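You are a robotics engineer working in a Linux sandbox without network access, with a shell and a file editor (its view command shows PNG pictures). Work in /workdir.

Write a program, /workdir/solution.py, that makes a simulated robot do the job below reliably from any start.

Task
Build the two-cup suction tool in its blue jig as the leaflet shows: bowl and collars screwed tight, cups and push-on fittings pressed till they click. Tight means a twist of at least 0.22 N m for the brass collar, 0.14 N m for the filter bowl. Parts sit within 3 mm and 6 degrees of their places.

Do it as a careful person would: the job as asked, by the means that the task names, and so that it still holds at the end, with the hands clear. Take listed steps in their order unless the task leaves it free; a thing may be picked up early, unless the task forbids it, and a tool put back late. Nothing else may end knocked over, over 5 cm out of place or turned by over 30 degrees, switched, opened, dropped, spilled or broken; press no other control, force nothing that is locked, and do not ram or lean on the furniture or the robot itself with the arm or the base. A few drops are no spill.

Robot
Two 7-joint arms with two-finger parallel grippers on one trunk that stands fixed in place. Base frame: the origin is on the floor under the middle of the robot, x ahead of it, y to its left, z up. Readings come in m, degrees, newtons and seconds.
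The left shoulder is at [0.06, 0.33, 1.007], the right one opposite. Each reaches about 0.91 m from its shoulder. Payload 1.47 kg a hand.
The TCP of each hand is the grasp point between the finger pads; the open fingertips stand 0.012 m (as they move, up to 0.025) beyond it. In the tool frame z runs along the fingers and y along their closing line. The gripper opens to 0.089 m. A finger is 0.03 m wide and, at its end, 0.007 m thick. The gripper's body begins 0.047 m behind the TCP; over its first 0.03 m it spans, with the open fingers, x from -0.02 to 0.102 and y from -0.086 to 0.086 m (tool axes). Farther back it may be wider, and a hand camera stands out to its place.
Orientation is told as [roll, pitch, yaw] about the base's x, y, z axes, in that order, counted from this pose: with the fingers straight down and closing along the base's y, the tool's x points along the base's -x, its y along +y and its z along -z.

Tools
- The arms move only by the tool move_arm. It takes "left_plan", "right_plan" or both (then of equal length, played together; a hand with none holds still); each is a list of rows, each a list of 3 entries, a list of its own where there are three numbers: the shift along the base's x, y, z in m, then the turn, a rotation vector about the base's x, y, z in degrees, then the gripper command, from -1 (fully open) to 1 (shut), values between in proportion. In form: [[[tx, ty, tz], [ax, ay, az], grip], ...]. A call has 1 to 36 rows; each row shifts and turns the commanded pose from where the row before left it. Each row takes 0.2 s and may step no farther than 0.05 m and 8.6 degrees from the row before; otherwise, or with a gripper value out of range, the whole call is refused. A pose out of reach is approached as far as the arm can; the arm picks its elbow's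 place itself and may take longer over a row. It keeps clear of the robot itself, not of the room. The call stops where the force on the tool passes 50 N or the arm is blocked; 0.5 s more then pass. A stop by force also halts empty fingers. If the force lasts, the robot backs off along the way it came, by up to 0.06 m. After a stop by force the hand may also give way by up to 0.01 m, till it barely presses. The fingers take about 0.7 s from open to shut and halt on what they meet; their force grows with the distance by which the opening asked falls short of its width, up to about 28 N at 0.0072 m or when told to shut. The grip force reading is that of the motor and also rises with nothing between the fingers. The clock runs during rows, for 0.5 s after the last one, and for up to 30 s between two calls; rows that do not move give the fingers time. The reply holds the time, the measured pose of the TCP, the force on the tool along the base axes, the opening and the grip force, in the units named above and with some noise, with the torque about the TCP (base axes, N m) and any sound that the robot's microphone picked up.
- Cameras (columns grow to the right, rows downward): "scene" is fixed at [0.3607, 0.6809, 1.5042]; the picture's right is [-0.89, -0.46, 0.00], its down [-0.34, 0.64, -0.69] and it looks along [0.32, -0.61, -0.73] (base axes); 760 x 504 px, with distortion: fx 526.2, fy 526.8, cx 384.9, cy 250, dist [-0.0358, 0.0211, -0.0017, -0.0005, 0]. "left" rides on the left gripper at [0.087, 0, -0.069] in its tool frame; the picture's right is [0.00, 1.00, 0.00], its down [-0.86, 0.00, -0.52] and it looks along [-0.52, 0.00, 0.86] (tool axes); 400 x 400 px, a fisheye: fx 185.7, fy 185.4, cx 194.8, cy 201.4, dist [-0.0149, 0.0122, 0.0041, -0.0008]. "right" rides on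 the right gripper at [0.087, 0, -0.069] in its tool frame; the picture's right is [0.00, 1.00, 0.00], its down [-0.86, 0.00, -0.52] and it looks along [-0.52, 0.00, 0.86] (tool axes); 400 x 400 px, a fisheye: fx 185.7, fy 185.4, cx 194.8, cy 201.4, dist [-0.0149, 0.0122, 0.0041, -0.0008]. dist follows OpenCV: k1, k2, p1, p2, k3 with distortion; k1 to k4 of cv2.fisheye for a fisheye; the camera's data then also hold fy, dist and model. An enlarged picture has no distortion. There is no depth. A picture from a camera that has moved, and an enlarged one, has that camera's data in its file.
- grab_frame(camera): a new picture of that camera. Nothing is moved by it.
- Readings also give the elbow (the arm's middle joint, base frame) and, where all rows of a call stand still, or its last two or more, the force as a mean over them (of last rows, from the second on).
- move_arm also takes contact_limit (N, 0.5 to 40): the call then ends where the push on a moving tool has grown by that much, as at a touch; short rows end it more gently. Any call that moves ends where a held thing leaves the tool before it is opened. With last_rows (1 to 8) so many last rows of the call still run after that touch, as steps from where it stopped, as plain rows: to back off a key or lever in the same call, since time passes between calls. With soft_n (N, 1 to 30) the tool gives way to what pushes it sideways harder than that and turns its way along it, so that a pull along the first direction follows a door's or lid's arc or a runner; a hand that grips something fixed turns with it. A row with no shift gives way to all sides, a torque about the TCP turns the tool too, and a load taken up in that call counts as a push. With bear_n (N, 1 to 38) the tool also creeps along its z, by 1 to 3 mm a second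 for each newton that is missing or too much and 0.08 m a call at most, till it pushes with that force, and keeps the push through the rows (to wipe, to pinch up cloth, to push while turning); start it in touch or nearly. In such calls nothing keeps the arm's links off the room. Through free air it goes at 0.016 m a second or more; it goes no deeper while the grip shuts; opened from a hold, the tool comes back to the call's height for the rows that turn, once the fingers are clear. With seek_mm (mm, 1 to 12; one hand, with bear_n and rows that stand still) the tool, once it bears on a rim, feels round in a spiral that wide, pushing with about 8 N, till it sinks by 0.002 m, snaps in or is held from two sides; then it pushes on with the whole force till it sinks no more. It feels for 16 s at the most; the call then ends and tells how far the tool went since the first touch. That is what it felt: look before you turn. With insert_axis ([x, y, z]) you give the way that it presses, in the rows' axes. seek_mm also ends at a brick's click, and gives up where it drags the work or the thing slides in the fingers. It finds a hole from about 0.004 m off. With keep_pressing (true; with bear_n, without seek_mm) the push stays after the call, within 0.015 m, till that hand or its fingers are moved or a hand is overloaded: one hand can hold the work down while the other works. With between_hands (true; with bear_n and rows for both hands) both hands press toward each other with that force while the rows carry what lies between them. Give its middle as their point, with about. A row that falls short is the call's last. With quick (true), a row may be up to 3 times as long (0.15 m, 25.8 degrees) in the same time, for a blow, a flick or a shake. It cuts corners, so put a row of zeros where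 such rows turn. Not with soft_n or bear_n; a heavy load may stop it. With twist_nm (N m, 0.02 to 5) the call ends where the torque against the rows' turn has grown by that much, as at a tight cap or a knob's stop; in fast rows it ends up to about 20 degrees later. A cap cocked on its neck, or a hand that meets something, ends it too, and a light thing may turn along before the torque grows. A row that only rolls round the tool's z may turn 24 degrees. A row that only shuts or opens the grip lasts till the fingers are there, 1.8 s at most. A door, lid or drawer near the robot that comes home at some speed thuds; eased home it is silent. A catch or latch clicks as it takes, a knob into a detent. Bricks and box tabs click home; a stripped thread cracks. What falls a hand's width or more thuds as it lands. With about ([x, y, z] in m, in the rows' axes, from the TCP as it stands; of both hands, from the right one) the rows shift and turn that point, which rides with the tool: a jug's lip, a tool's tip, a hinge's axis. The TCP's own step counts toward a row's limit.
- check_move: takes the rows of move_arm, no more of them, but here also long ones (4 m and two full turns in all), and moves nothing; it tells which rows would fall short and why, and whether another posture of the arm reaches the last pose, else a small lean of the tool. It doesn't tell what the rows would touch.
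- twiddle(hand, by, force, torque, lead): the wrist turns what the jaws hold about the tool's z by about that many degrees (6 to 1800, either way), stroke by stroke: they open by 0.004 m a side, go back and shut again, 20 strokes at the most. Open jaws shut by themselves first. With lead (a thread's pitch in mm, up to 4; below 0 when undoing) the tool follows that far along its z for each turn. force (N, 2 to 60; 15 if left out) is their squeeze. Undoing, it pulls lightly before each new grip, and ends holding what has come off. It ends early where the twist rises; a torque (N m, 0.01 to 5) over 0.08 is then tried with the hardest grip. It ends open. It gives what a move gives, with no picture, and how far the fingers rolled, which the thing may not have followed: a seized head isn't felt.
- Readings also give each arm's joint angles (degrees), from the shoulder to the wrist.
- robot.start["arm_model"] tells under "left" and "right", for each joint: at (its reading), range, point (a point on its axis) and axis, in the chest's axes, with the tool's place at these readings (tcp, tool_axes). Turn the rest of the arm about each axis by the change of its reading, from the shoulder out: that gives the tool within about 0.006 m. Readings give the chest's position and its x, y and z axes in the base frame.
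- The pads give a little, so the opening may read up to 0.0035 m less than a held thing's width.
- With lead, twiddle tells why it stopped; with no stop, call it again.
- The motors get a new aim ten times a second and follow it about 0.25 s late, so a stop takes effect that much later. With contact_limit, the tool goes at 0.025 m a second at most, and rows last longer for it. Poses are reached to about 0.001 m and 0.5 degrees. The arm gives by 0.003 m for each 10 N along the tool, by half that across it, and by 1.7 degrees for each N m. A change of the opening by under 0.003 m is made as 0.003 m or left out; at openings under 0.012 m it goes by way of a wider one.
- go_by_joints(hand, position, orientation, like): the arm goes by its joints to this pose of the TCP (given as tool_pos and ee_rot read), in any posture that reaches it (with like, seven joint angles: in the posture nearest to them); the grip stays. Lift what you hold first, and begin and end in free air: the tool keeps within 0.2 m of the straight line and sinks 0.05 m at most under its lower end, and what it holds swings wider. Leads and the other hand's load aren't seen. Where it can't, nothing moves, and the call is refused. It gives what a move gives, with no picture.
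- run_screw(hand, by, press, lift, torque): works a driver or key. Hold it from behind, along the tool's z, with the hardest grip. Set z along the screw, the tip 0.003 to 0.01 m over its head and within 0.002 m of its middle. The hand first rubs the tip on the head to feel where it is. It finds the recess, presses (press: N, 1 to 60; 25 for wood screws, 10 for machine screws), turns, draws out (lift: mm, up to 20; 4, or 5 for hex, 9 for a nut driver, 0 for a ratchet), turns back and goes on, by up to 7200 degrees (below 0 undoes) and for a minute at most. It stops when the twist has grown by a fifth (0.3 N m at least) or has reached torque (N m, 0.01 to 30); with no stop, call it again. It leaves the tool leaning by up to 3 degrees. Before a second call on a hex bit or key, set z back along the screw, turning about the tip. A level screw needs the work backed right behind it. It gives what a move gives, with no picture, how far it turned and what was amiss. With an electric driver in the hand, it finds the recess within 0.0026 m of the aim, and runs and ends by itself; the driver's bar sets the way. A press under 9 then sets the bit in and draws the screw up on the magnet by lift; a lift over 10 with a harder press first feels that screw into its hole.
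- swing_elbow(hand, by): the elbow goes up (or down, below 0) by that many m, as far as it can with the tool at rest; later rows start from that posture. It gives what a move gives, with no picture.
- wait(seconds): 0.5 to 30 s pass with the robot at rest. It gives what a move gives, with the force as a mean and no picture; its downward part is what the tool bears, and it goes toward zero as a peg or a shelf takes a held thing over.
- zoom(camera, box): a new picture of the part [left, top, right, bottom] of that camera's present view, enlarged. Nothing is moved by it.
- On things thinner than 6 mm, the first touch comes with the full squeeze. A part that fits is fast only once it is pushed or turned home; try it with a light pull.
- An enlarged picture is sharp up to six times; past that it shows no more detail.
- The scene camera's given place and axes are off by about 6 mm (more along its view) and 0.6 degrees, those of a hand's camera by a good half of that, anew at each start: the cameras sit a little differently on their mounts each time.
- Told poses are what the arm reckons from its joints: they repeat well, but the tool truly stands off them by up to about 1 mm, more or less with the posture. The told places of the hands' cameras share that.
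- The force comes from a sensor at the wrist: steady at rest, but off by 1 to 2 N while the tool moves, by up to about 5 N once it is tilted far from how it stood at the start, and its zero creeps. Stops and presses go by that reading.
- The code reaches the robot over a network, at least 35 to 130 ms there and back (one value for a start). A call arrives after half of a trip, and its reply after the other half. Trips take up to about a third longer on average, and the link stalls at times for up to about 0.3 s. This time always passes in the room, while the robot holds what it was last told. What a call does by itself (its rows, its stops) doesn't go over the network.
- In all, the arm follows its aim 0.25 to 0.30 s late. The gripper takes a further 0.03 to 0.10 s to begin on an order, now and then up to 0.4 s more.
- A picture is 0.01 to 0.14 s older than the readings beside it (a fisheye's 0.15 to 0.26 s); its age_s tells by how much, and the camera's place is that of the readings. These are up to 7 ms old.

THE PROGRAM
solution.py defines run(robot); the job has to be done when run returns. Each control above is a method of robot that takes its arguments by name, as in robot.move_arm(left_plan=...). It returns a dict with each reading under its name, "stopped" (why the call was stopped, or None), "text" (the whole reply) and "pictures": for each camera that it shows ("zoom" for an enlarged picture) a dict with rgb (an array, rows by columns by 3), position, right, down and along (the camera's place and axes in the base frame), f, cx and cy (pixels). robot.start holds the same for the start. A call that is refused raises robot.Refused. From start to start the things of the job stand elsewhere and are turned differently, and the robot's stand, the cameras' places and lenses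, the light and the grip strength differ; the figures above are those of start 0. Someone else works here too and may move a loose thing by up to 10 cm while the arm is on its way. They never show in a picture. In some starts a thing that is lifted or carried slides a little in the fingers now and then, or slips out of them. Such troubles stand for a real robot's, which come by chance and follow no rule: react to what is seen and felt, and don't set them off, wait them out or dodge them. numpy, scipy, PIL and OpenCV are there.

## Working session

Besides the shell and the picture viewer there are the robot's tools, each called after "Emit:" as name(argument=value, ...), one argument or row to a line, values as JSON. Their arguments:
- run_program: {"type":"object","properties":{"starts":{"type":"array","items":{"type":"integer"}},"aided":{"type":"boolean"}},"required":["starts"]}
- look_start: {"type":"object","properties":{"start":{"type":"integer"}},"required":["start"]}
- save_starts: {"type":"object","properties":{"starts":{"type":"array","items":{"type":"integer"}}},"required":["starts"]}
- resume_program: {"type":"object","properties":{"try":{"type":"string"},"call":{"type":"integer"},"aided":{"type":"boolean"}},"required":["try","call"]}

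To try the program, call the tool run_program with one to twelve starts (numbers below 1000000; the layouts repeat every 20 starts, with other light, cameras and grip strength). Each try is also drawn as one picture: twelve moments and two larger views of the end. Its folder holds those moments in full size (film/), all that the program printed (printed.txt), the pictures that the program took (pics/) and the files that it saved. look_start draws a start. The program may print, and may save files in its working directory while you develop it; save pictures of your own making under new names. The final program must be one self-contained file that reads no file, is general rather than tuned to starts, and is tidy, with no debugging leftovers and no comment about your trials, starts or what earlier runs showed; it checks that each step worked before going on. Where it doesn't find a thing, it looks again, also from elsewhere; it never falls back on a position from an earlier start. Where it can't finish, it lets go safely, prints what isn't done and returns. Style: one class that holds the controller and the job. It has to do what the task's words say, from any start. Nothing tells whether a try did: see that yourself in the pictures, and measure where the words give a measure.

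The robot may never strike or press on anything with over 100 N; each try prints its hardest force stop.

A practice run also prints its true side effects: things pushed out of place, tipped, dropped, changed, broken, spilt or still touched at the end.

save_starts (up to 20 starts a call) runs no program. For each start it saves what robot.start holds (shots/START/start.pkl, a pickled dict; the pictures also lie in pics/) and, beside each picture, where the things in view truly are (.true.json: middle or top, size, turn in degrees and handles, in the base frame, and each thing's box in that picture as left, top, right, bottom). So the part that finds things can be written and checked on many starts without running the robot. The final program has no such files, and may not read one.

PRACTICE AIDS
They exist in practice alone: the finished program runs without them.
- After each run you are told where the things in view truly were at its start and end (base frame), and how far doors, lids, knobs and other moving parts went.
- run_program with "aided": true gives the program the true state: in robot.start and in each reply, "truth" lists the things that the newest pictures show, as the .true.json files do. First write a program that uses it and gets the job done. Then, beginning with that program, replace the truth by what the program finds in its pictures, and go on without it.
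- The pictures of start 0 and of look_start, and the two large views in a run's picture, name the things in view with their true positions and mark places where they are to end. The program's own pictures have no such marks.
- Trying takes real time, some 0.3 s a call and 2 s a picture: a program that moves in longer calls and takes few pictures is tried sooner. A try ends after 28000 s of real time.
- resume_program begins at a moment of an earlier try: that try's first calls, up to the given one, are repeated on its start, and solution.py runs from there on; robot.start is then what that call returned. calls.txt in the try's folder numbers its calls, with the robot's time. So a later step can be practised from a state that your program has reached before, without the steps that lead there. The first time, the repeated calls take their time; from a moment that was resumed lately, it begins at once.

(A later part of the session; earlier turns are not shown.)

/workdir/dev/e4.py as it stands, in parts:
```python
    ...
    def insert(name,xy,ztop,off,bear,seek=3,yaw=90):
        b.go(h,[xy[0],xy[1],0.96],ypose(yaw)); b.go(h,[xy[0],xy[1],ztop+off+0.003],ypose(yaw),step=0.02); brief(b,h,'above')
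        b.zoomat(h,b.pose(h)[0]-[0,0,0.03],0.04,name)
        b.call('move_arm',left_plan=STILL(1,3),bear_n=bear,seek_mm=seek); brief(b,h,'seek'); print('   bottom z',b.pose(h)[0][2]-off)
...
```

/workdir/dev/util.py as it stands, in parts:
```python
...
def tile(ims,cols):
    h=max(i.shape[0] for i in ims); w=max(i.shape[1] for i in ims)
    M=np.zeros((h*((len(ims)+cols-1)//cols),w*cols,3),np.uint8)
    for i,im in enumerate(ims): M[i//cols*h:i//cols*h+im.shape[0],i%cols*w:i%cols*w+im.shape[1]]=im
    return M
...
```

View /workdir/dev/leaflet.png

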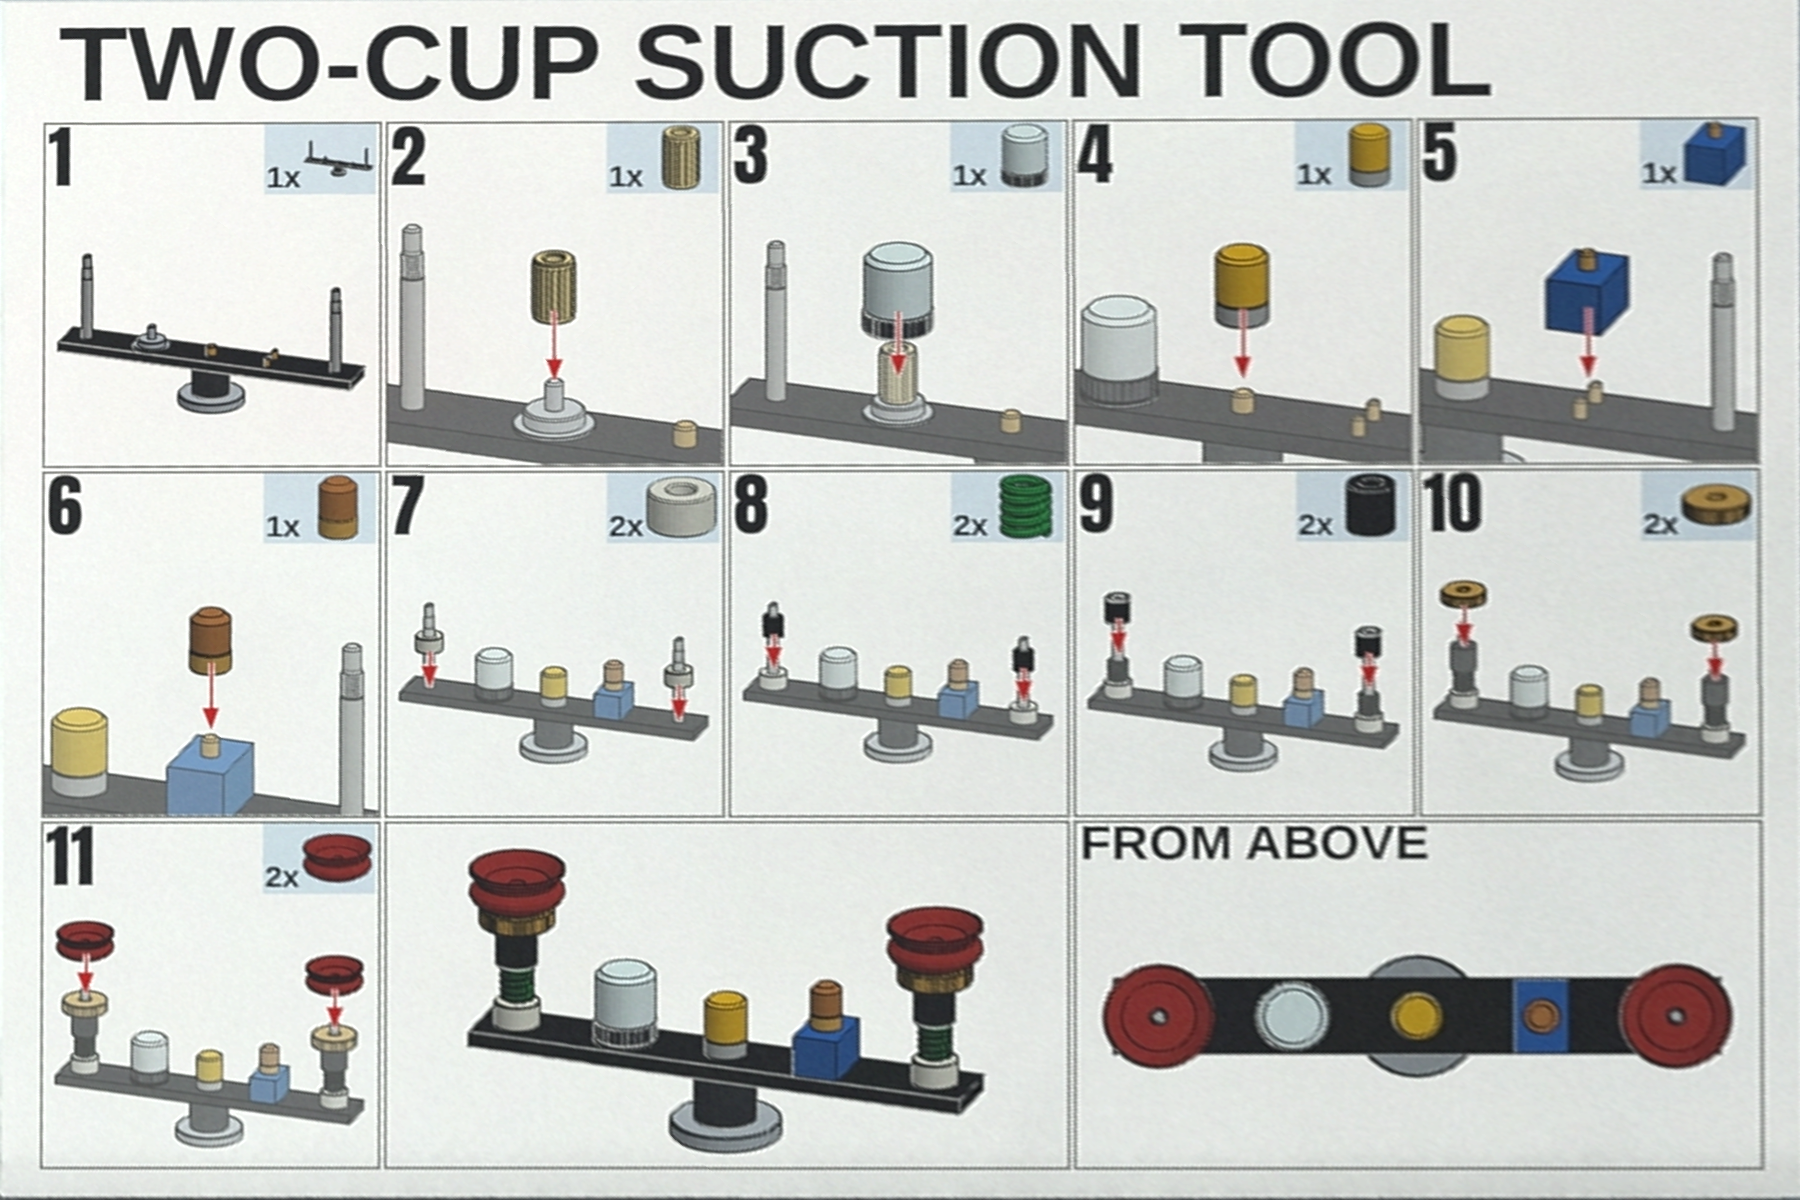

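```bash
cd /workdir; cat > dev/maps.py <<'E'
import json,numpy as np,cv2,pickle
col={'guide bush':(255,255,255),'stem spring':(0,200,0),'stem sleeve':(0,0,0),'filter element':(180,230,240),'brass collar':(40,170,200),'bellows cup':(0,0,220),'filter bowl':(230,200,150),'vacuum sensor':(0,255,255),'vacuum ejector':(220,80,0),'bronze silencer':(0,120,255)}
ims=[]
def things(s):
    T={}
    for c in ('scene','left','right'):
        for t in json.load(open(f'shots/{s}/pics/000_{c}.true.json'))['things']: T[(t['name'],tuple(t['centre']))]=t
    return list(T.values())
if __name__=='__main__':
  for s in range(20):
    k=400; im=np.full((int(.75*k),int(1.25*k),3),130,np.uint8)
    P=lambda x,y:(int((0.68-y)*k),int((1.05-x)*k))
    T=things(s); n=0
    for sy in (.33,-.33): cv2.circle(im,P(.06,sy),int(.72*k),(170,170,170),1)
    for t in T:
        x,y,z=t['centre']
        if t['name'] in col:
            n+=1
            cv2.circle(im,P(x,y),int(max(t['size'][:2])/2*k),col[t['name']],-1)
            if t['tilt']>45: a=np.radians(t['yaw']); cv2.line(im,P(x,y),P(x+.04*np.cos(a),y+.04*np.sin(a)),col[t['name']],1)
        else:
            a=np.radians(t['yaw']); u=np.array([np.cos(a),np.sin(a)]); v=np.array([-u[1],u[0]])
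            c=[np.array([x,y])+i*u*t['size'][0]/2+j*v*t['size'][1]/2 for i,j in((1,1),(1,-1),(-1,-1),(-1,1))]
            cv2.polylines(im,[np.array([P(*p) for p in c])],True,(60,0,60),1)
            print(s,t['name'],t['centre'],t['size'],t['yaw'],t['tilt'],end=' | ')
    print(n)
    cv2.putText(im,str(s),(5,20),0,.7,(0,0,0),2); ims.append(im)
  import sys; sys.path.insert(0,'dev'); from util import tile
  cv2.imwrite('dev/m.png',tile(ims,4))
E
python3 dev/maps.py
```

```text
0 tool bar [0.68, 0.09, 0.825] [0.294, 0.063, 0.143] -90.0 0 | 15
15
15
3 tool bar [0.63, 0.09, 0.825] [0.294, 0.063, 0.143] -90.0 0 | 15
4 tool bar [0.68, 0.04, 0.825] [0.294, 0.063, 0.143] -90.0 0 | 15
5 tool bar [0.68, 0.04, 0.825] [0.294, 0.063, 0.143] -90.0 0 | 15
6 tool bar [0.63, -0.01, 0.825] [0.294, 0.063, 0.143] -90.0 0 | 15
7 tool bar [0.68, 0.09, 0.825] [0.294, 0.063, 0.143] -90.0 0 | 15
8 tool bar [0.68, -0.01, 0.825] [0.294, 0.063, 0.143] -90.0 0 | 15
9 tool bar [0.68, 0.04, 0.825] [0.294, 0.063, 0.143] -90.0 0 | 15
10 tool bar [0.68, 0.09, 0.825] [0.294, 0.063, 0.143] -90.0 0 | 15
15
15
15
14 tool bar [0.63, 0.09, 0.825] [0.294, 0.063, 0.143] -90.0 0 | 15
15
16 tool bar [0.63, 0.09, 0.825] [0.294, 0.063, 0.143] -90.0 0 | 15
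17 tool bar [0.68, 0.04, 0.825] [0.294, 0.063, 0.143] -90.0 0 | 15
18 tool bar [0.68, 0.09, 0.825] [0.294, 0.063, 0.143] -90.0 0 | 15
15
```

View /workdir/dev/m.png

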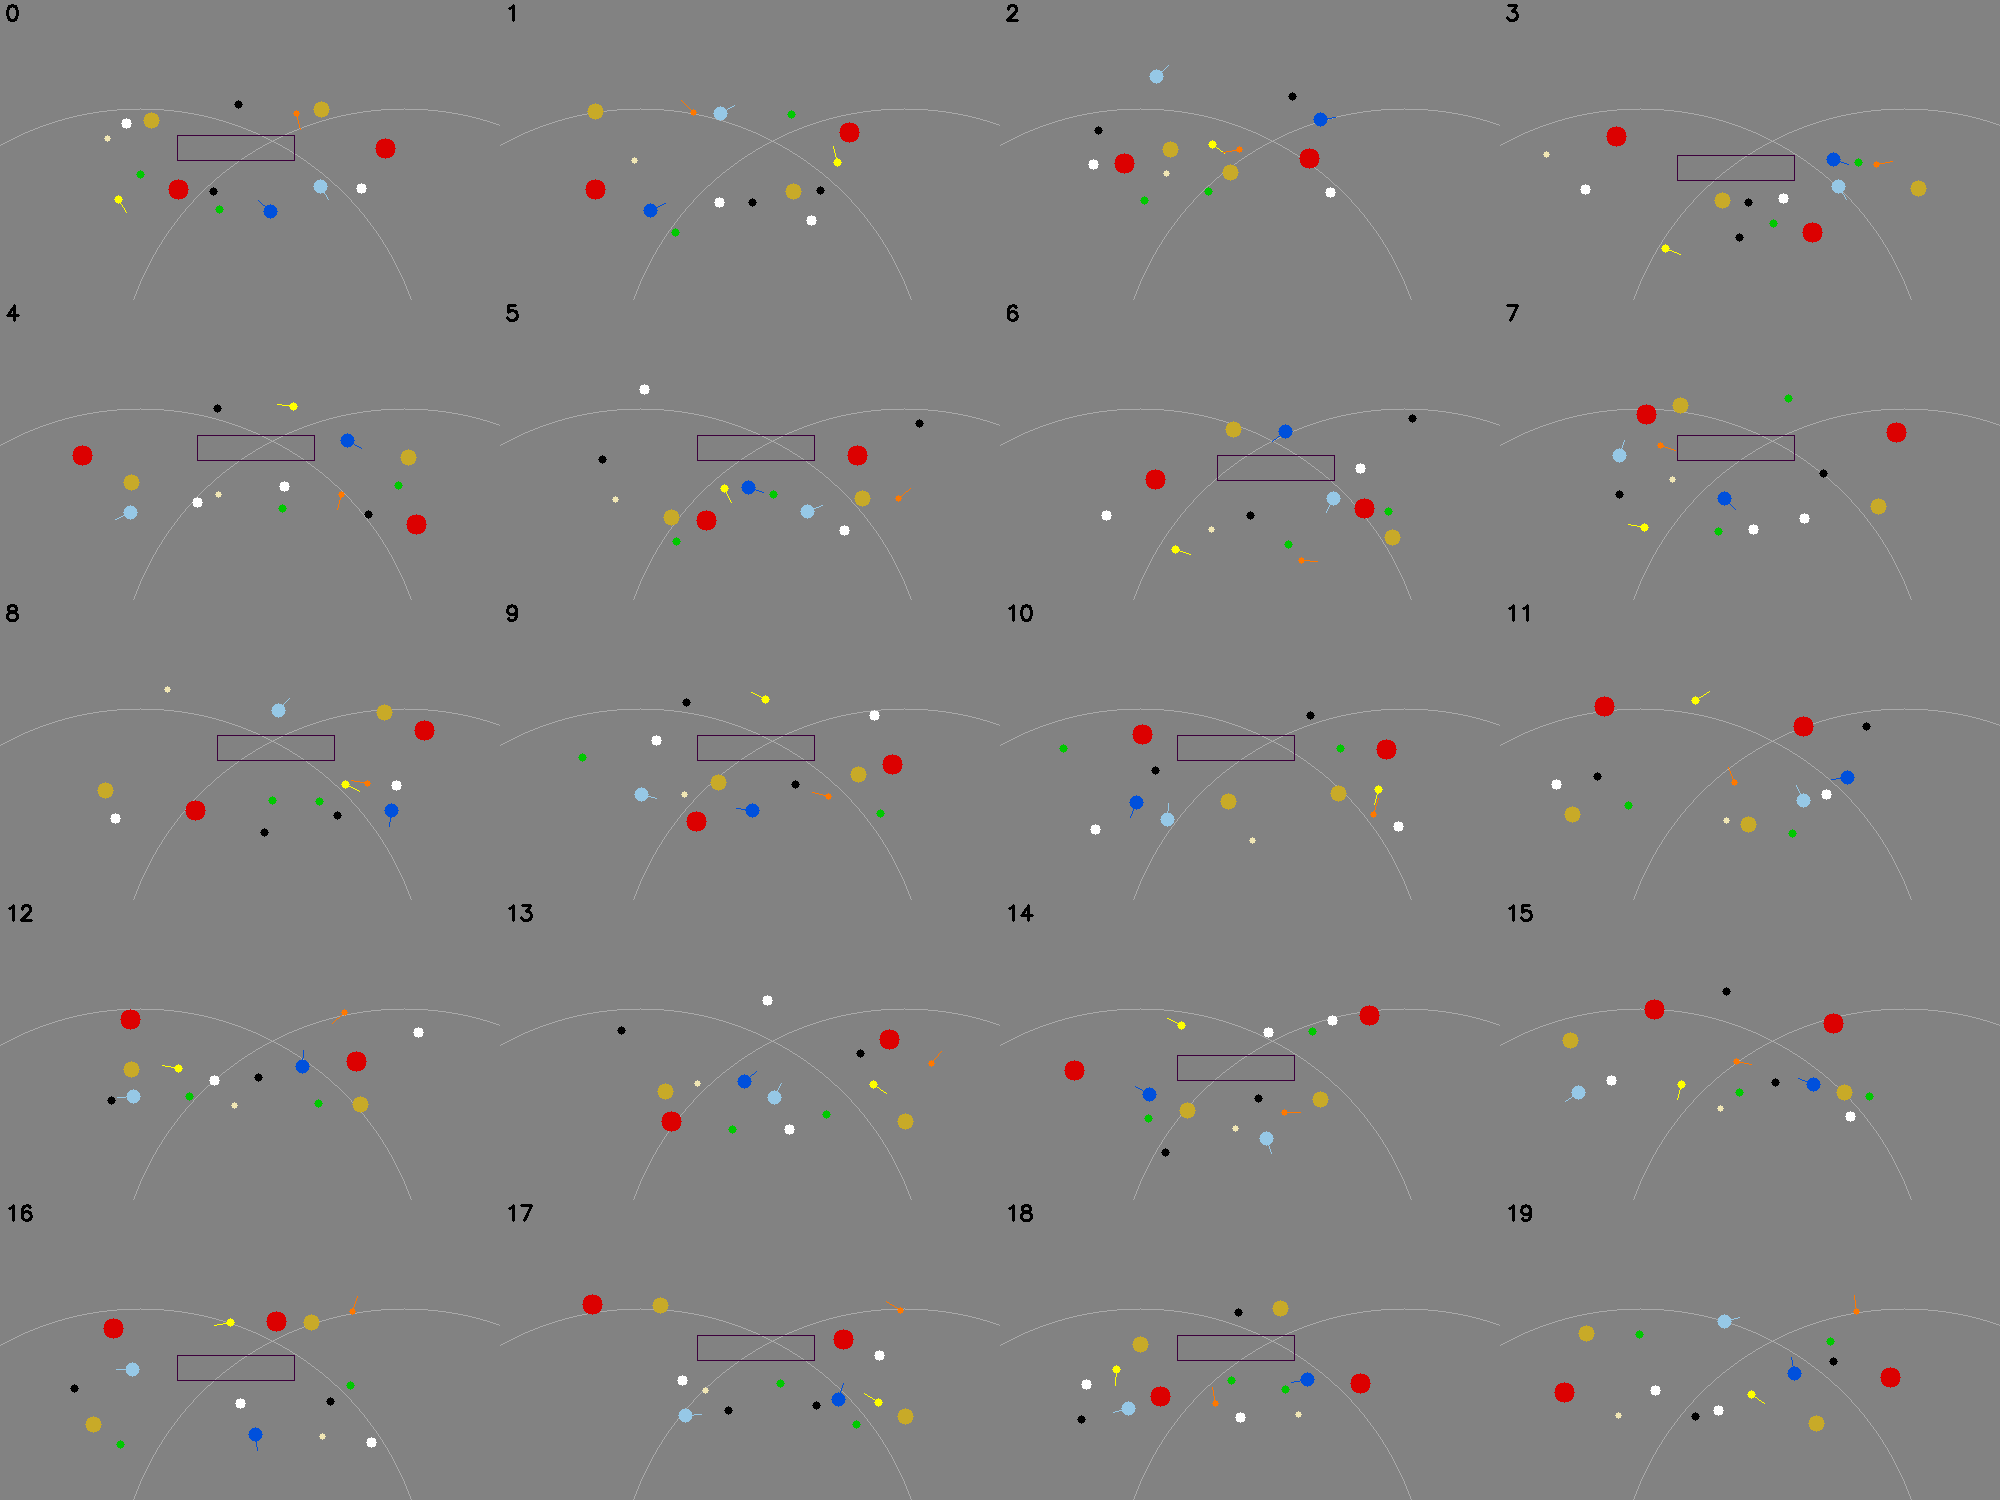

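View /workdir/dev/scenes0.png

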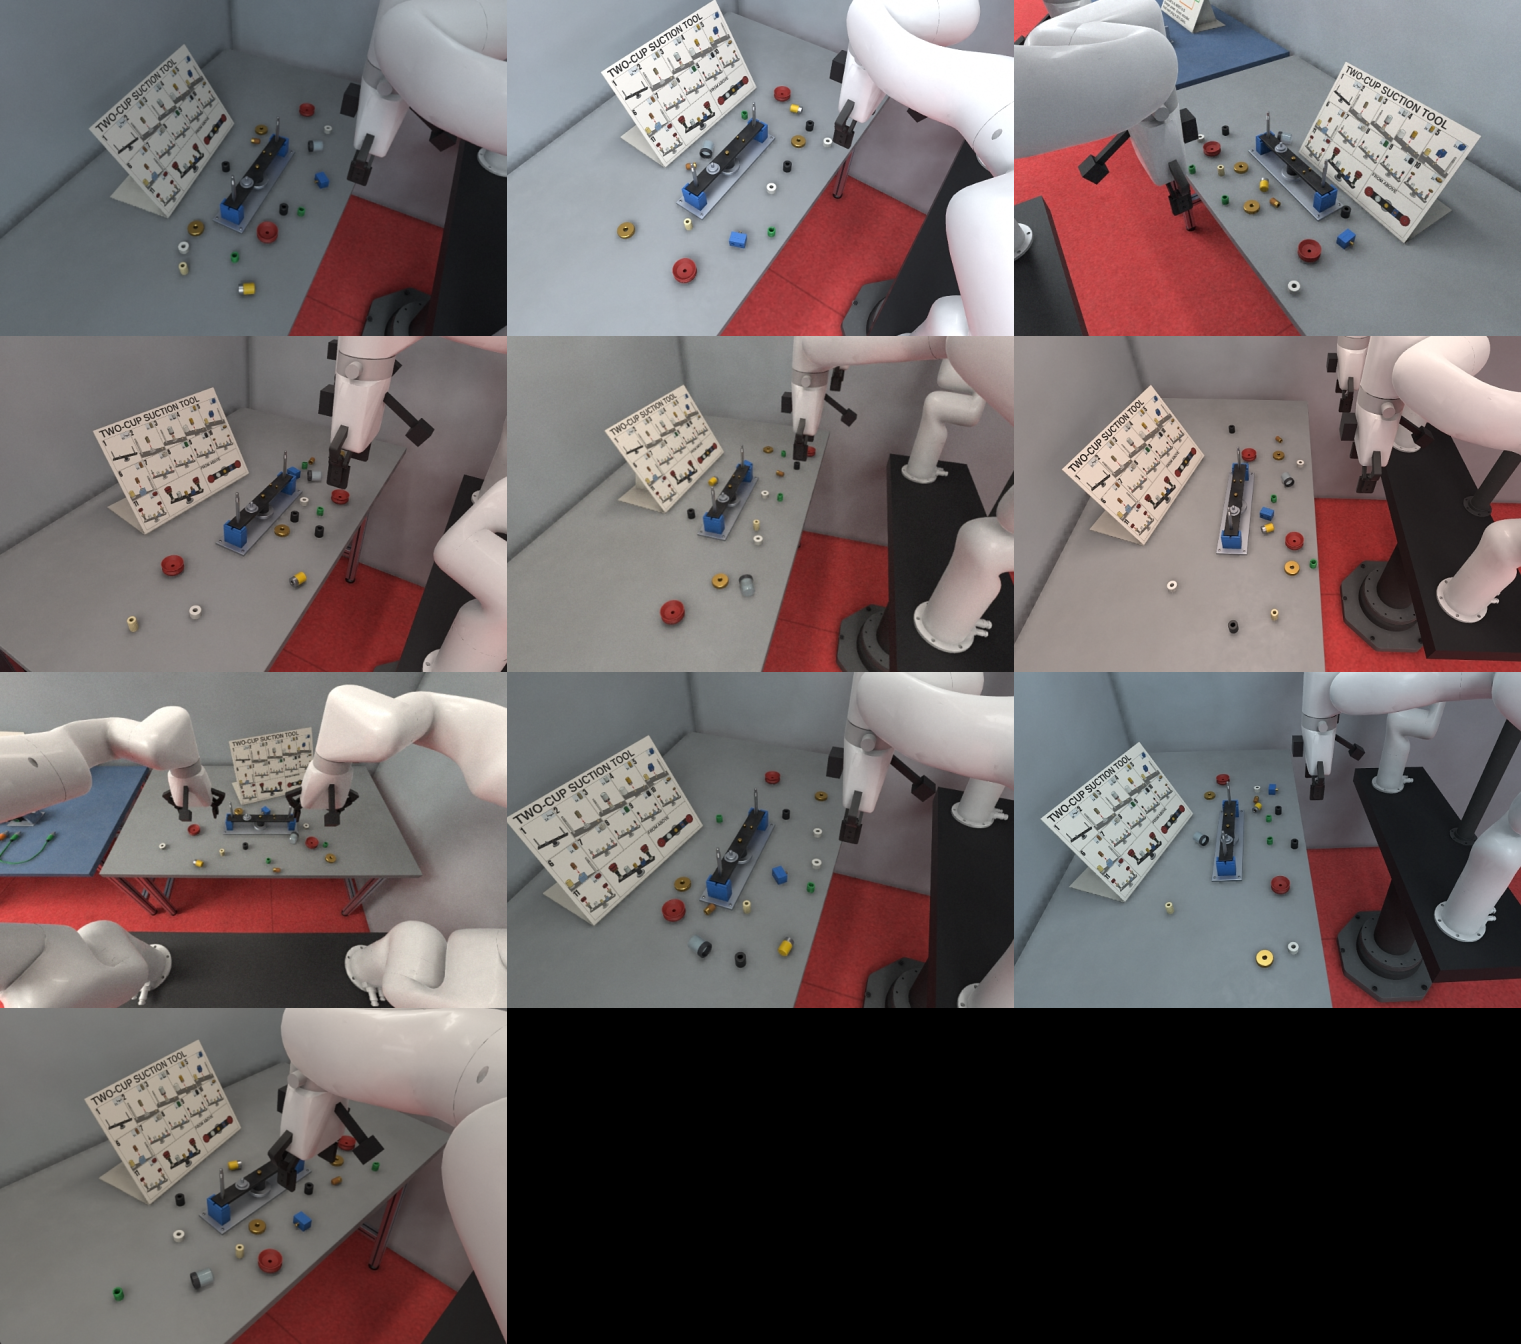

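```bash
cd /workdir; cat runs/013_start1/printed.txt | tail -8 | cut -c1-600; ls runs/013_start1 runs/013_start1/film; cat dev/mont.py dev/a6.py
```

```text
0.76 every row is in reach
0.77 every row is in reach
0.78 every row is in reach
0.79 left hand would fall short: row 1 (row 1: the arm is stretched; short by 0.015 m and 0.0 degrees; no clear posture reaches the last pose from here; it does with the tool turned by [0.0, -15.0, 0.0] degrees about the base axes)
0.8 left hand would fall short: row 1 (row 1: the arm is stretched; short by 0.028 m and 0.0 degrees; no clear posture reaches the last pose from here; it does with the tool turned by [21.0, -21.0, 0.0] degrees about the base axes)
 t 8.8 p [0.7001, 0.1997, 0.9999] r [-0.2, 19.9, 169.9] F [-0.1, -0.6, 0.1] M [0.07, -0.01, 0.02] w 0.0888 ff 0.0 q [17.6, 20.5, -6.9, 91.7, 2.3, 48.0, 0.2] stop None | ['stops so far: 1']
[{'name': 'bronze silencer', 'centre': [0.77, 0.197, 0.749], 'size': [0.018, 0.018, 0.028], 'yaw': 46.0, 'tilt': 91, 'foot_top_z': [0.74, 0.758]}, {'name': 'tool bar', 'centre': [0.68, 0.14, 0.825], 'size': [0.294, 0.063, 0.143], 'yaw': -90.0, 'tilt': 0, 'foot_top_z': [0.754, 0.897]}]
[{'name': 'bronze silencer', 'centre': [0.77, 0.197, 0.749], 'size': [0.018, 0.018, 0.028], 'yaw': 46.0, 'tilt': 91, 'foot_top_z': [0.74, 0.758]}, {'name': 'tool bar', 'centre': [0.68, 0.14, 0.825], 'size': [0.294, 0.063, 0.143], 'yaw': -90.0, 'tilt': 0, 'foot_top_z': [0.754, 0.897]}]
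runs/013_start1:
calls.txt
film
film.png
log.pkl
pics
printed.txt
solution.py

runs/013_start1/film:
00_0s.png
01_0s.png
02_0s.png
03_5s.png
04_5s.png
05_5s.png
06_5s.png
07_5s.png
08_5s.png
09_9s.png
10_9s.png
11_9s.png
import sys,cv2,numpy as np
# usage: mont.py out cols size files...
out,cols,size=sys.argv[1],int(sys.argv[2]),int(sys.argv[3]); fs=sys.argv[4:]
ims=[]
for f in fs:
    im=cv2.imread(f); k=size/max(im.shape[:2]); im=cv2.resize(im,None,fx=k,fy=k,interpolation=cv2.INTER_AREA if k<1 else cv2.INTER_CUBIC)
    cv2.putText(im,f.split('/')[-1][:-4],(2,12),cv2.FONT_HERSHEY_SIMPLEX,0.4,(0,255,255),1); ims.append(im)
h=max(i.shape[0] for i in ims); w=max(i.shape[1] for i in ims)
M=np.zeros((h*((len(ims)+cols-1)//cols),w*cols,3),np.uint8)
for i,im in enumerate(ims): M[i//cols*h:i//cols*h+im.shape[0],i%cols*w:i%cols*w+im.shape[1]]=im
cv2.imwrite(out,M)
from util import *
def projd(pic,P):
    v=(P-pic['position'])@np.array([pic['right'],pic['down'],pic['along']]).T
    if pic.get('model')=='fisheye':
        r=np.hypot(v[...,0],v[...,1]); th=np.arctan2(r,v[...,2]); k=pic['dist']; d=th*(1+k[0]*th**2+k[1]*th**4+k[2]*th**6+k[3]*th**8)/r
        return np.stack([pic['cx']+pic['f']*v[...,0]*d,pic['cy']+pic['fy']*v[...,1]*d],-1)
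    x,y=v[...,0]/v[...,2],v[...,1]/v[...,2]; r2=x*x+y*y; k=pic['dist']; d=1+k[0]*r2+k[1]*r2*r2
    return np.stack([pic['cx']+pic['f']*x*d,pic['cy']+pic['fy']*y*d],-1)
ims=[]
for s in range(20):
    st=pickle.load(open(f'../shots/{s}/start.pkl','rb')); pic=st['pictures']['scene']
    X,Y=np.meshgrid(np.arange(0.95,0.45,-0.002),np.arange(0.40,-0.30,-0.002),indexing='ij')
    uv=projd(pic,np.stack([X,Y,0*X+0.806],-1)).astype(np.float32)
    im=cv2.remap(np.ascontiguousarray(pic['rgb'][...,::-1]),uv[...,0],uv[...,1],cv2.INTER_LINEAR)
    for x in (0.58,0.68,0.78): cv2.line(im,(0,int((0.95-x)/0.002)),(12,int((0.95-x)/0.002)),(0,255,0),1); cv2.line(im,(338,int((0.95-x)/0.002)),(350,int((0.95-x)/0.002)),(0,255,0),1)
    cv2.drawMarker(im,(int((0.4-0.09)/0.002),int((0.95-0.68)/0.002)),(0,255,0),0,10)
    cv2.putText(im,str(s),(5,15),0,0.5,(0,255,255),1); ims.append(im)
cv2.imwrite('m.png',tile(ims,5))
```

```bash
cd /workdir; cat > dev/a8.py <<'E'
import pickle,numpy as np
for s in range(20):
    st=pickle.load(open(f'shots/{s}/start.pkl','rb'))
    print(s,'L',st['left_tool_pos'],np.round(st['left_joint angles']).astype(int),st['left_elbow'],'R',st['right_tool_pos'],np.round(st['right_joint angles']).astype(int),st['right_elbow'])
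for s in (1,12,2):
    L=pickle.load(open(f'runs/013_start{s}/log.pkl','rb')); x=L[0]['state']; print(s,x['right_tool_pos'],x['right_joint angles'],x['right_elbow'])
E
python3 dev/a8.py; python3 dev/mont.py dev/m.png 2 700 runs/013_start1/film/00_0s.png runs/013_start1/film/03_5s.png runs/013_start12/film/00_0s.png runs/013_start12/film/03_*s.png
```

```text
0 L [0.4012, 0.2313, 1.0988] [  84  -40  -46  116  -28   94 -135] [0.0821, 0.4949, 1.254] R [0.3818, -0.0855, 1.0593] [  45  -15   -7  117   -2   78 -141] [0.0478, -0.3521, 1.3042]
1 L [0.3596, 0.1547, 1.1246] [  61  -27  -22  114  -10   91 -140] [0.034, 0.4161, 1.2909] R [0.4312, -0.1677, 1.0644] [  84  -25  -50  115  -19   82 -140] [0.091, -0.4248, 1.287]
2 L [0.3707, 0.2775, 1.1211] [  49  -35  -26  119  -15   93 -153] [-0.008, 0.4437, 1.2731] R [0.3904, -0.0332, 1.06] [  38   -7    4  109    0   78 -138] [0.0709, -0.317, 1.3041]
3 L [0.334, 0.3197, 1.1187] [-60 -52  33 123  26 103 148] [-0.0178, 0.1389, 1.2221] R [0.4626, -0.0153, 1.1008] [  26    7   14   86   -2   86 -141] [0.134, -0.2809, 1.291]
4 L [0.4405, 0.1421, 1.0471] [  74  -15  -42  115  -10   76 -145] [0.083, 0.3761, 1.2998] R [0.4057, -0.2228, 1.0878] [  78  -35  -44  118  -24   89 -139] [0.068, -0.4729, 1.268]
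5 L [0.3882, 0.2511, 1.1239] [  85  -44  -43  114  -29  100 -135] [0.0802, 0.51, 1.2429] R [0.3796, -0.0982, 1.0676] [  48  -17  -10  117   -3   79 -141] [0.0439, -0.3619, 1.3018]
6 L [0.4276, 0.1788, 1.0402] [  39  -16  -15  121   -4   75 -154] [0.0421, 0.362, 1.302] R [0.3628, -0.1478, 1.0952] [  58  -26  -21  119   -9   86 -140] [0.0309, -0.411, 1.2921]
7 L [0.3966, 0.2392, 1.077] [  83  -43  -46  121  -29   92 -135] [0.076, 0.507, 1.2462] R [0.3826, -0.0827, 1.07] [  46  -14   -7  115   -2   79 -141] [0.0499, -0.35, 1.304]
8 L [0.4422, 0.1336, 1.053] [  53  -10  -24  113   -4   77 -149] [0.0731, 0.3471, 1.3041] R [0.3618, -0.1495, 1.1155] [  62  -26  -23  115  -10   89 -139] [0.0369, -0.4161, 1.291]
9 L [0.4115, 0.2121, 1.0883] [  37  -22  -15  118   -5   83 -156] [0.0199, 0.3772, 1.2978] R [0.4333, -0.1635, 1.0679] [  85  -24  -50  114  -18   82 -140] [0.0921, -0.4199, 1.2891]
10 L [0.4302, 0.171, 1.0641] [  82  -24  -48  116  -18   81 -141] [0.0851, 0.4209, 1.289] R [0.4046, -0.2244, 1.0802] [  78  -36  -44  120  -24   88 -139] [0.0661, -0.4761, 1.266]
11 L [0.3552, 0.297, 1.1124] [  56  -43  -31  123  -20   96 -149] [-0.0099, 0.4839, 1.2521] R [0.3872, -0.0624, 1.0748] [  38  -11    1  111    0   80 -141] [0.0559, -0.3322, 1.3049]
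12 L [0.369, 0.1305, 1.0945] [  61  -23  -22  117   -9   85 -139] [0.0429, 0.4009, 1.2949] R [0.4087, -0.217, 1.0459] [  79  -35  -46  124  -25   83 -138] [0.07, -0.4753, 1.2669]
13 L [0.3681, 0.1351, 1.1192] [  53  -22  -16  113   -6   89 -142] [0.033, 0.3891, 1.297] R [0.3805, -0.2633, 1.105] [  75  -43  -40  119  -26   96 -140] [0.0469, -0.504, 1.2481]
14 L [0.43, 0.1703, 1.0717] [  39  -15  -14  115   -4   80 -153] [0.0461, 0.357, 1.303] R [0.3613, -0.1497, 1.0995] [  58  -26  -20  119   -9   86 -140] [0.03, -0.412, 1.2922]
15 L [0.3793, 0.2653, 1.0679] [  80  -50  -44  126  -32   94 -134] [0.0611, 0.532, 1.2249] R [0.386, -0.0684, 1.0918] [  37  -12    2  109    0   83 -142] [0.053, -0.334, 1.3051]
16 L [0.3596, 0.1536, 1.1104] [  61  -27  -22  117  -10   88 -139] [0.0331, 0.4189, 1.2899] R [0.3652, -0.141, 1.0994] [  58  -25  -20  117   -8   86 -140] [0.0351, -0.405, 1.294]
17 L [0.382, 0.0865, 1.0768] [  42  -15   -4  114   -1   80 -142] [0.045, 0.3491, 1.3041] R [0.3319, -0.208, 1.1303] [  64  -38  -25  119  -15   96 -138] [0.016, -0.4691, 1.266]
18 L [0.3297, 0.2114, 1.1348] [  65  -39  -25  119  -16   97 -137] [0.017, 0.4728, 1.2649] R [0.3885, -0.0485, 1.0483] [  36   -9    4  113    1   76 -140] [0.062, -0.3242, 1.3051]
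19 L [0.4437, 0.4032, 1.0749] [-76 -31  50 116  23  86 148] [0.07, 0.203, 1.2759] R [0.3868, -0.0635, 1.1332] [  36  -10    3  100    0   90 -141] [0.0601, -0.3259, 1.3051]
1 [0.3916, -0.2515, 1.0592] [73.3, -41.2, -42.4, 125.9, -26.4, 87.1, -139.9] [0.0469, -0.497, 1.253]
12 [0.3371, -0.3634, 1.0489] [60.0, -60.8, -39.1, 135.0, -34.1, 97.2, -146.9] [-0.029, -0.5509, 1.1859]
2 [0.3297, -0.3801, 1.0502] [32.1, -48.3, -28.1, 136.9, -20.6, 88.0, -166.7] [-0.0861, -0.451, 1.2369]
```

View /workdir/dev/m.png

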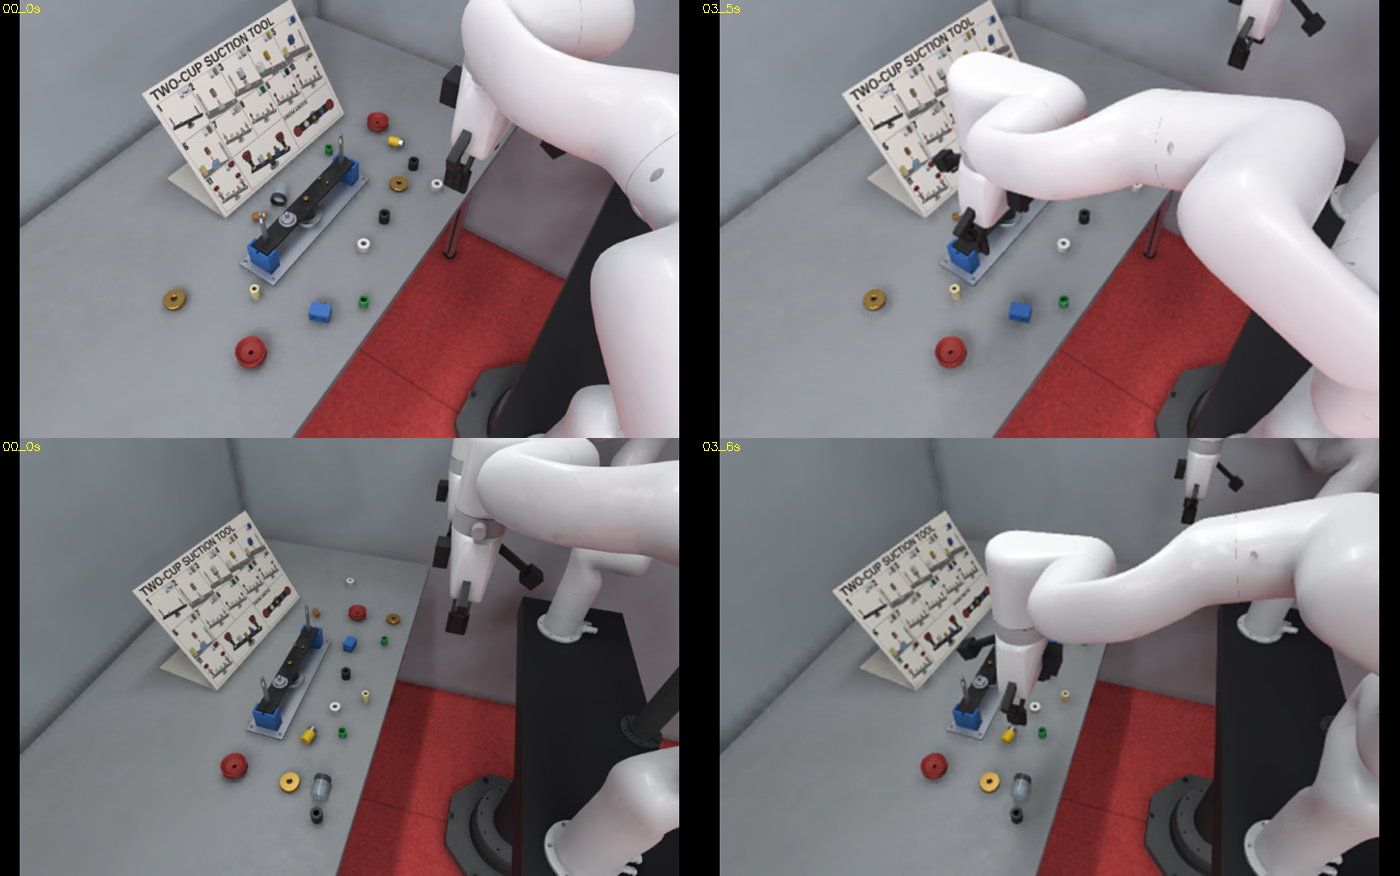

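```bash
cd /workdir; cat dev/a3.py | head -30; python3 - <<'E'
import pickle
for r in ('005','006','007','010','012'):
    L=pickle.load(open(f'runs/{r}_start0/log.pkl','rb'))
    print(r,[(i,l['tag'],l['cam'],round(l['pic']['f'])) for i,l in enumerate(L)])
E
```

```text
from util import *
L=pickle.load(open('../runs/005_start0/log.pkl','rb'))
ims=[]
for i,ax in [(2,0),(3,0),(11,0),(5,1),(7,1),(9,1)]:
    e=L[i]; p=np.array(e['state']['right_tool_pos']); R=rpy(*e['state']['right_ee_rot'])
    if i==2: ims.append(rect(e['pic'],p,R[:,ax],R[:,2],(-130,130),(-220,30),2))
    else: ims.append(rect(e['pic'],p,R[:,ax],R[:,2],(-60,115) if ax==0 else (-88,88),(-130,35),3))
cv2.imwrite('m.png',tile(ims,3))
005 [(0, 'side open', 'left', 93), (1, 'side open', 'left', 391), (2, 'side 20', 'left', 93), (3, 'side 20', 'left', 391), (4, 'cam 20', 'left', 93), (5, 'cam 20', 'left', 392), (6, 'cam open', 'left', 93), (7, 'cam open', 'left', 392), (8, 'cam 54', 'left', 93), (9, 'cam 54', 'left', 392), (10, 'side2 20', 'left', 93), (11, 'side2 20', 'left', 392), (12, 'back 20', 'left', 93), (13, 'back 20', 'left', 392), (14, 'back 0', 'left', 93), (15, 'back 0', 'left', 392), (16, 'back open', 'left', 93), (17, 'back open', 'left', 392)]
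006 [(0, 'bar 0.215 0.875', 'left', 1236), (1, 'bar 0.215 0.82', 'left', 720), (2, 'bar 0.15 0.82', 'left', 1236), (3, 'bar 0.09 0.815', 'left', 1236), (4, 'bar 0.03 0.815', 'left', 1236), (5, 'bar 0.09 0.8', 'left', 175), (6, 'bar top 0.215 0.83', 'left', 851), (7, 'bar top 0.15 0.82', 'left', 1463), (8, 'bar top 0.06 0.815', 'left', 723), (9, 'bar top 0.09 0.8', 'left', 149), (10, 'cup', 'left', 934), (11, 'cup', 'left', 988), (12, 'spring', 'left', 946), (13, 'spring', 'left', 1003), (14, 'sensor', 'left', 934), (15, 'sensor', 'left', 1003), (16, 'sleeve', 'left', 934), (17, 'sleeve', 'left', 1003), (18, 'ejector', 'left', 946), (19, 'ejector', 'left', 1003), (20, 'collar', 'left', 1049), (21, 'collar', 'left', 1122), (22, 'bush', 'left', 1064), (23, 'bush', 'left', 1130), (24, 'filter', 'left', 1064), (25, 'filter', 'left', 1116), (26, 'bowl', 'right', 1051), (27, 'bowl', 'right', 1064), (28, 'silencer', 'right', 1026)]
007 [(0, 'filter element', 'left', 558), (1, 'filter element', 'left', 583), (2, 'guide bush', 'left', 560), (3, 'guide bush', 'left', 583), (4, 'stem spring', 'left', 558), (5, 'stem spring', 'left', 583), (6, 'stem sleeve', 'left', 560), (7, 'stem sleeve', 'left', 583), (8, 'brass collar', 'left', 558), (9, 'brass collar', 'left', 583)]
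010 [(0, 'vacuum sensor', 'left', 513), (1, 'vacuum sensor', 'left', 560), (2, 'vacuum ejector', 'left', 501), (3, 'vacuum ejector', 'left', 558), (4, 'ej', 'left', 683), (5, 'filter bowl', 'left', 502), (6, 'filter bowl', 'left', 558)]
012 [(0, '', 'left', 1089), (1, '', 'left', 861), (2, '', 'left', 436), (3, '', 'left', 433)]
```

```bash
cd /workdir/dev; python3 a3.py
```

```text
(no output)
```

View /workdir/dev/m.png

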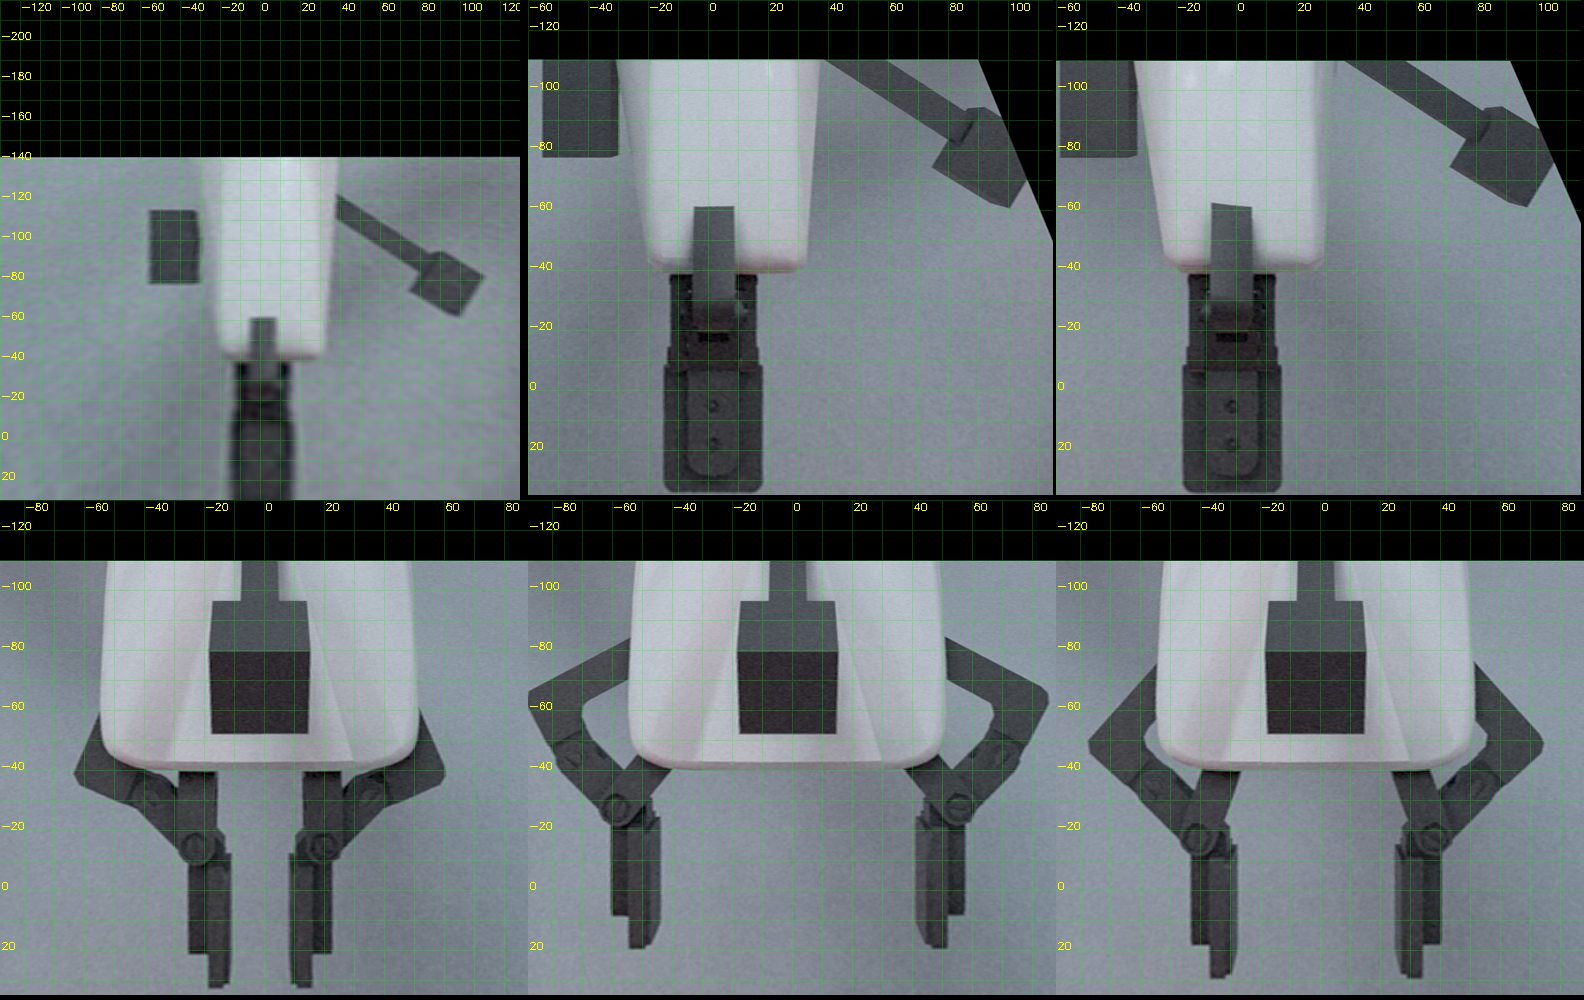

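```bash
cd /workdir; ls -la runs/013_start1/pics; cat runs/013_start1/pics/*zoom*.json | head -c 900; df -h /workdir | tail -1; cat dev/e9.py | head -40; tail -12 runs/012_start0/printed.txt | cut -c1-260
```

```text
total 1284
drwxr-xr-x 2 agent agent   4096 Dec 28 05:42 .
drwxr-xr-x 4 agent agent   4096 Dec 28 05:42 ..
-rw-r--r-- 1 agent agent    272 Jan  1  1970 000_left.json
-rw-r--r-- 1 agent agent 196532 Jan  1  1970 000_left.png
-rw-r--r-- 1 agent agent    274 Jan  1  1970 000_right.json
-rw-r--r-- 1 agent agent 177325 Jan  1  1970 000_right.png
-rw-r--r-- 1 agent agent    278 Jan  1  1970 000_scene.json
-rw-r--r-- 1 agent agent 486274 Jan  1  1970 000_scene.png
-rw-r--r-- 1 agent agent    201 Jan  1  1970 012_zoom.json
-rw-r--r-- 1 agent agent 213687 Jan  1  1970 012_zoom.png
-rw-r--r-- 1 agent agent    278 Jan  1  1970 013_left.json
-rw-r--r-- 1 agent agent 200956 Jan  1  1970 013_left.png
{"position": [0.7571, 0.1902, 1.0949], "right": [-0.1733, -0.9848, -0.003], "down": [-0.9659, 0.1694, 0.1958], "along": [-0.1922, 0.0369, -0.9807], "f": 231.1, "cx": 126.8, "cy": 333.1, "age_s": 0.171}/dev/vda        252G  1.6G   80G   2% /
def run(robot):
    b=B(robot); h='left'
    b.call('wait',seconds=0.5) ; b.g={'left':1,'right':-1}
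    def tr(name='filter bowl'):
        t=near(b,name,np.array([0.68,0.15])); print('     ',t['centre'],t['yaw'],t['tilt']); return t
    def roll(a,g,dz=0,n=None,**k):
        n=n or int(np.ceil(abs(a)/20)); return b.call('move_arm',left_plan=[[[0,0,dz/n],[0,0,a/n],g]]*n,**k)
    z=b.pose(h)[0][2]
    for k in range(7):
        b.grip(h,0.044); brief(b,h,'open'); t=tr(); b.go(h,[0.68,0.15,t['centre'][2]+0.032]); roll(160 if k==0 else 240,b.g[h]); b.grip(h,0); brief(b,h,'shut')
        roll(-240,1,-0.0015*240/360,twist_nm=0.08); brief(b,h,'turn'); tr()
        if b.last['stopped']:
            b.call('wait',seconds=0.5); brief(b,h,'wait')
            for i in range(10):
                roll(-2,1); brief(b,h,'  more')
                if abs(b.last['left_moment'][2])>0.24: break
            tr(); break
    b.grip(h,0.05); b.go(h,[0.68,0.15,0.97]); tr(); b.zoomat(h,[0.68,0.15,0.83],0.04)
    t=near(b,'bellows cup',np.array([0.58,0.23])); c=t['centre']
    b.go(h,[c[0],c[1],0.95],ypose(90)); b.grip(h,0.07); t=near(b,'bellows cup',np.array([0.58,0.23])); c=t['centre']; b.go(h,[c[0],c[1],0.84],ypose(90))
    b.zoomat(h,c,0.04); b.go(h,[c[0],c[1],0.743+tip(0.054)],step=0.02); b.grip(h,0); brief(b,h,'cup'); off=b.pose(h)[0][2]-0.74
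    b.go(h,[c[0],c[1],0.94]); b.zoomat(h,b.pose(h)[0]-[0,0,0.015],0.045)
    b.go(h,[0.68,0.215,0.94]); b.go(h,[0.68,0.215,0.90+off]);  b.go(h,[0.68,0.215,0.88+off],step=0.003,contact_limit=4); brief(b,h,'touch'); print('   bottom z',b.pose(h)[0][2]-off)
    for f in (6,15,22,30,38):
        b.call('move_arm',left_plan=STILL(1,6),bear_n=f,soft_n=1); brief(b,h,f'bear {f}'); print('   bottom z',b.pose(h)[0][2]-off)
        if 'snap' in b.last['text']: break
    b.zoomat(h,b.pose(h)[0]-[0,0,0.015],0.045)
    b.save()
touch t 213.9 p [0.6806, 0.215, 0.9103] r [0.1, 0.0, 90.0] F [0.0, 0.2, 0.1] M [-0.04, 0.02, 0.01] w 0.0522 28.1 stop stopped in row 7 (left hand): the force on the tool changed by as much as was asked; the commanded pose now lies on the row's line, as far alo
   bottom z 0.885
bear 6 t 215.7 p [0.6803, 0.215, 0.9103] r [-0.1, 0.0, 90.0] F [0.8, -0.2, 4.8] M [-0.01, 0.07, 0.01] w 0.0522 28.0 stop None | []
   bottom z 0.885
bear 15 t 217.6 p [0.6806, 0.2148, 0.9102] r [-0.2, 0.0, 90.0] F [-0.1, 0.3, 14.2] M [-0.05, 0.15, 0.0] w 0.0522 28.0 stop None | []
   bottom z 0.8849
bear 22 t 219.4 p [0.6805, 0.2148, 0.9101] r [-0.3, 0.1, 90.0] F [-0.9, 0.3, 21.3] M [0.03, 0.2, 0.0] w 0.0522 28.3 stop None | []
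   bottom z 0.8848
bear 30 t 221.3 p [0.6803, 0.2151, 0.9095] r [-1.1, 0.3, 90.0] F [-0.2, -0.4, 28.4] M [-0.02, 0.06, 0.0] w 0.0522 27.4 stop None | []
   bottom z 0.8842
bear 38 t 223.1 p [0.6804, 0.2151, 0.8979] r [-0.7, 0.0, 90.1] F [0.3, 0.7, 30.0] M [-0.05, 0.13, 0.0] w 0.0522 28.4 stop None | ['heard: snap']
   bottom z 0.8726
```

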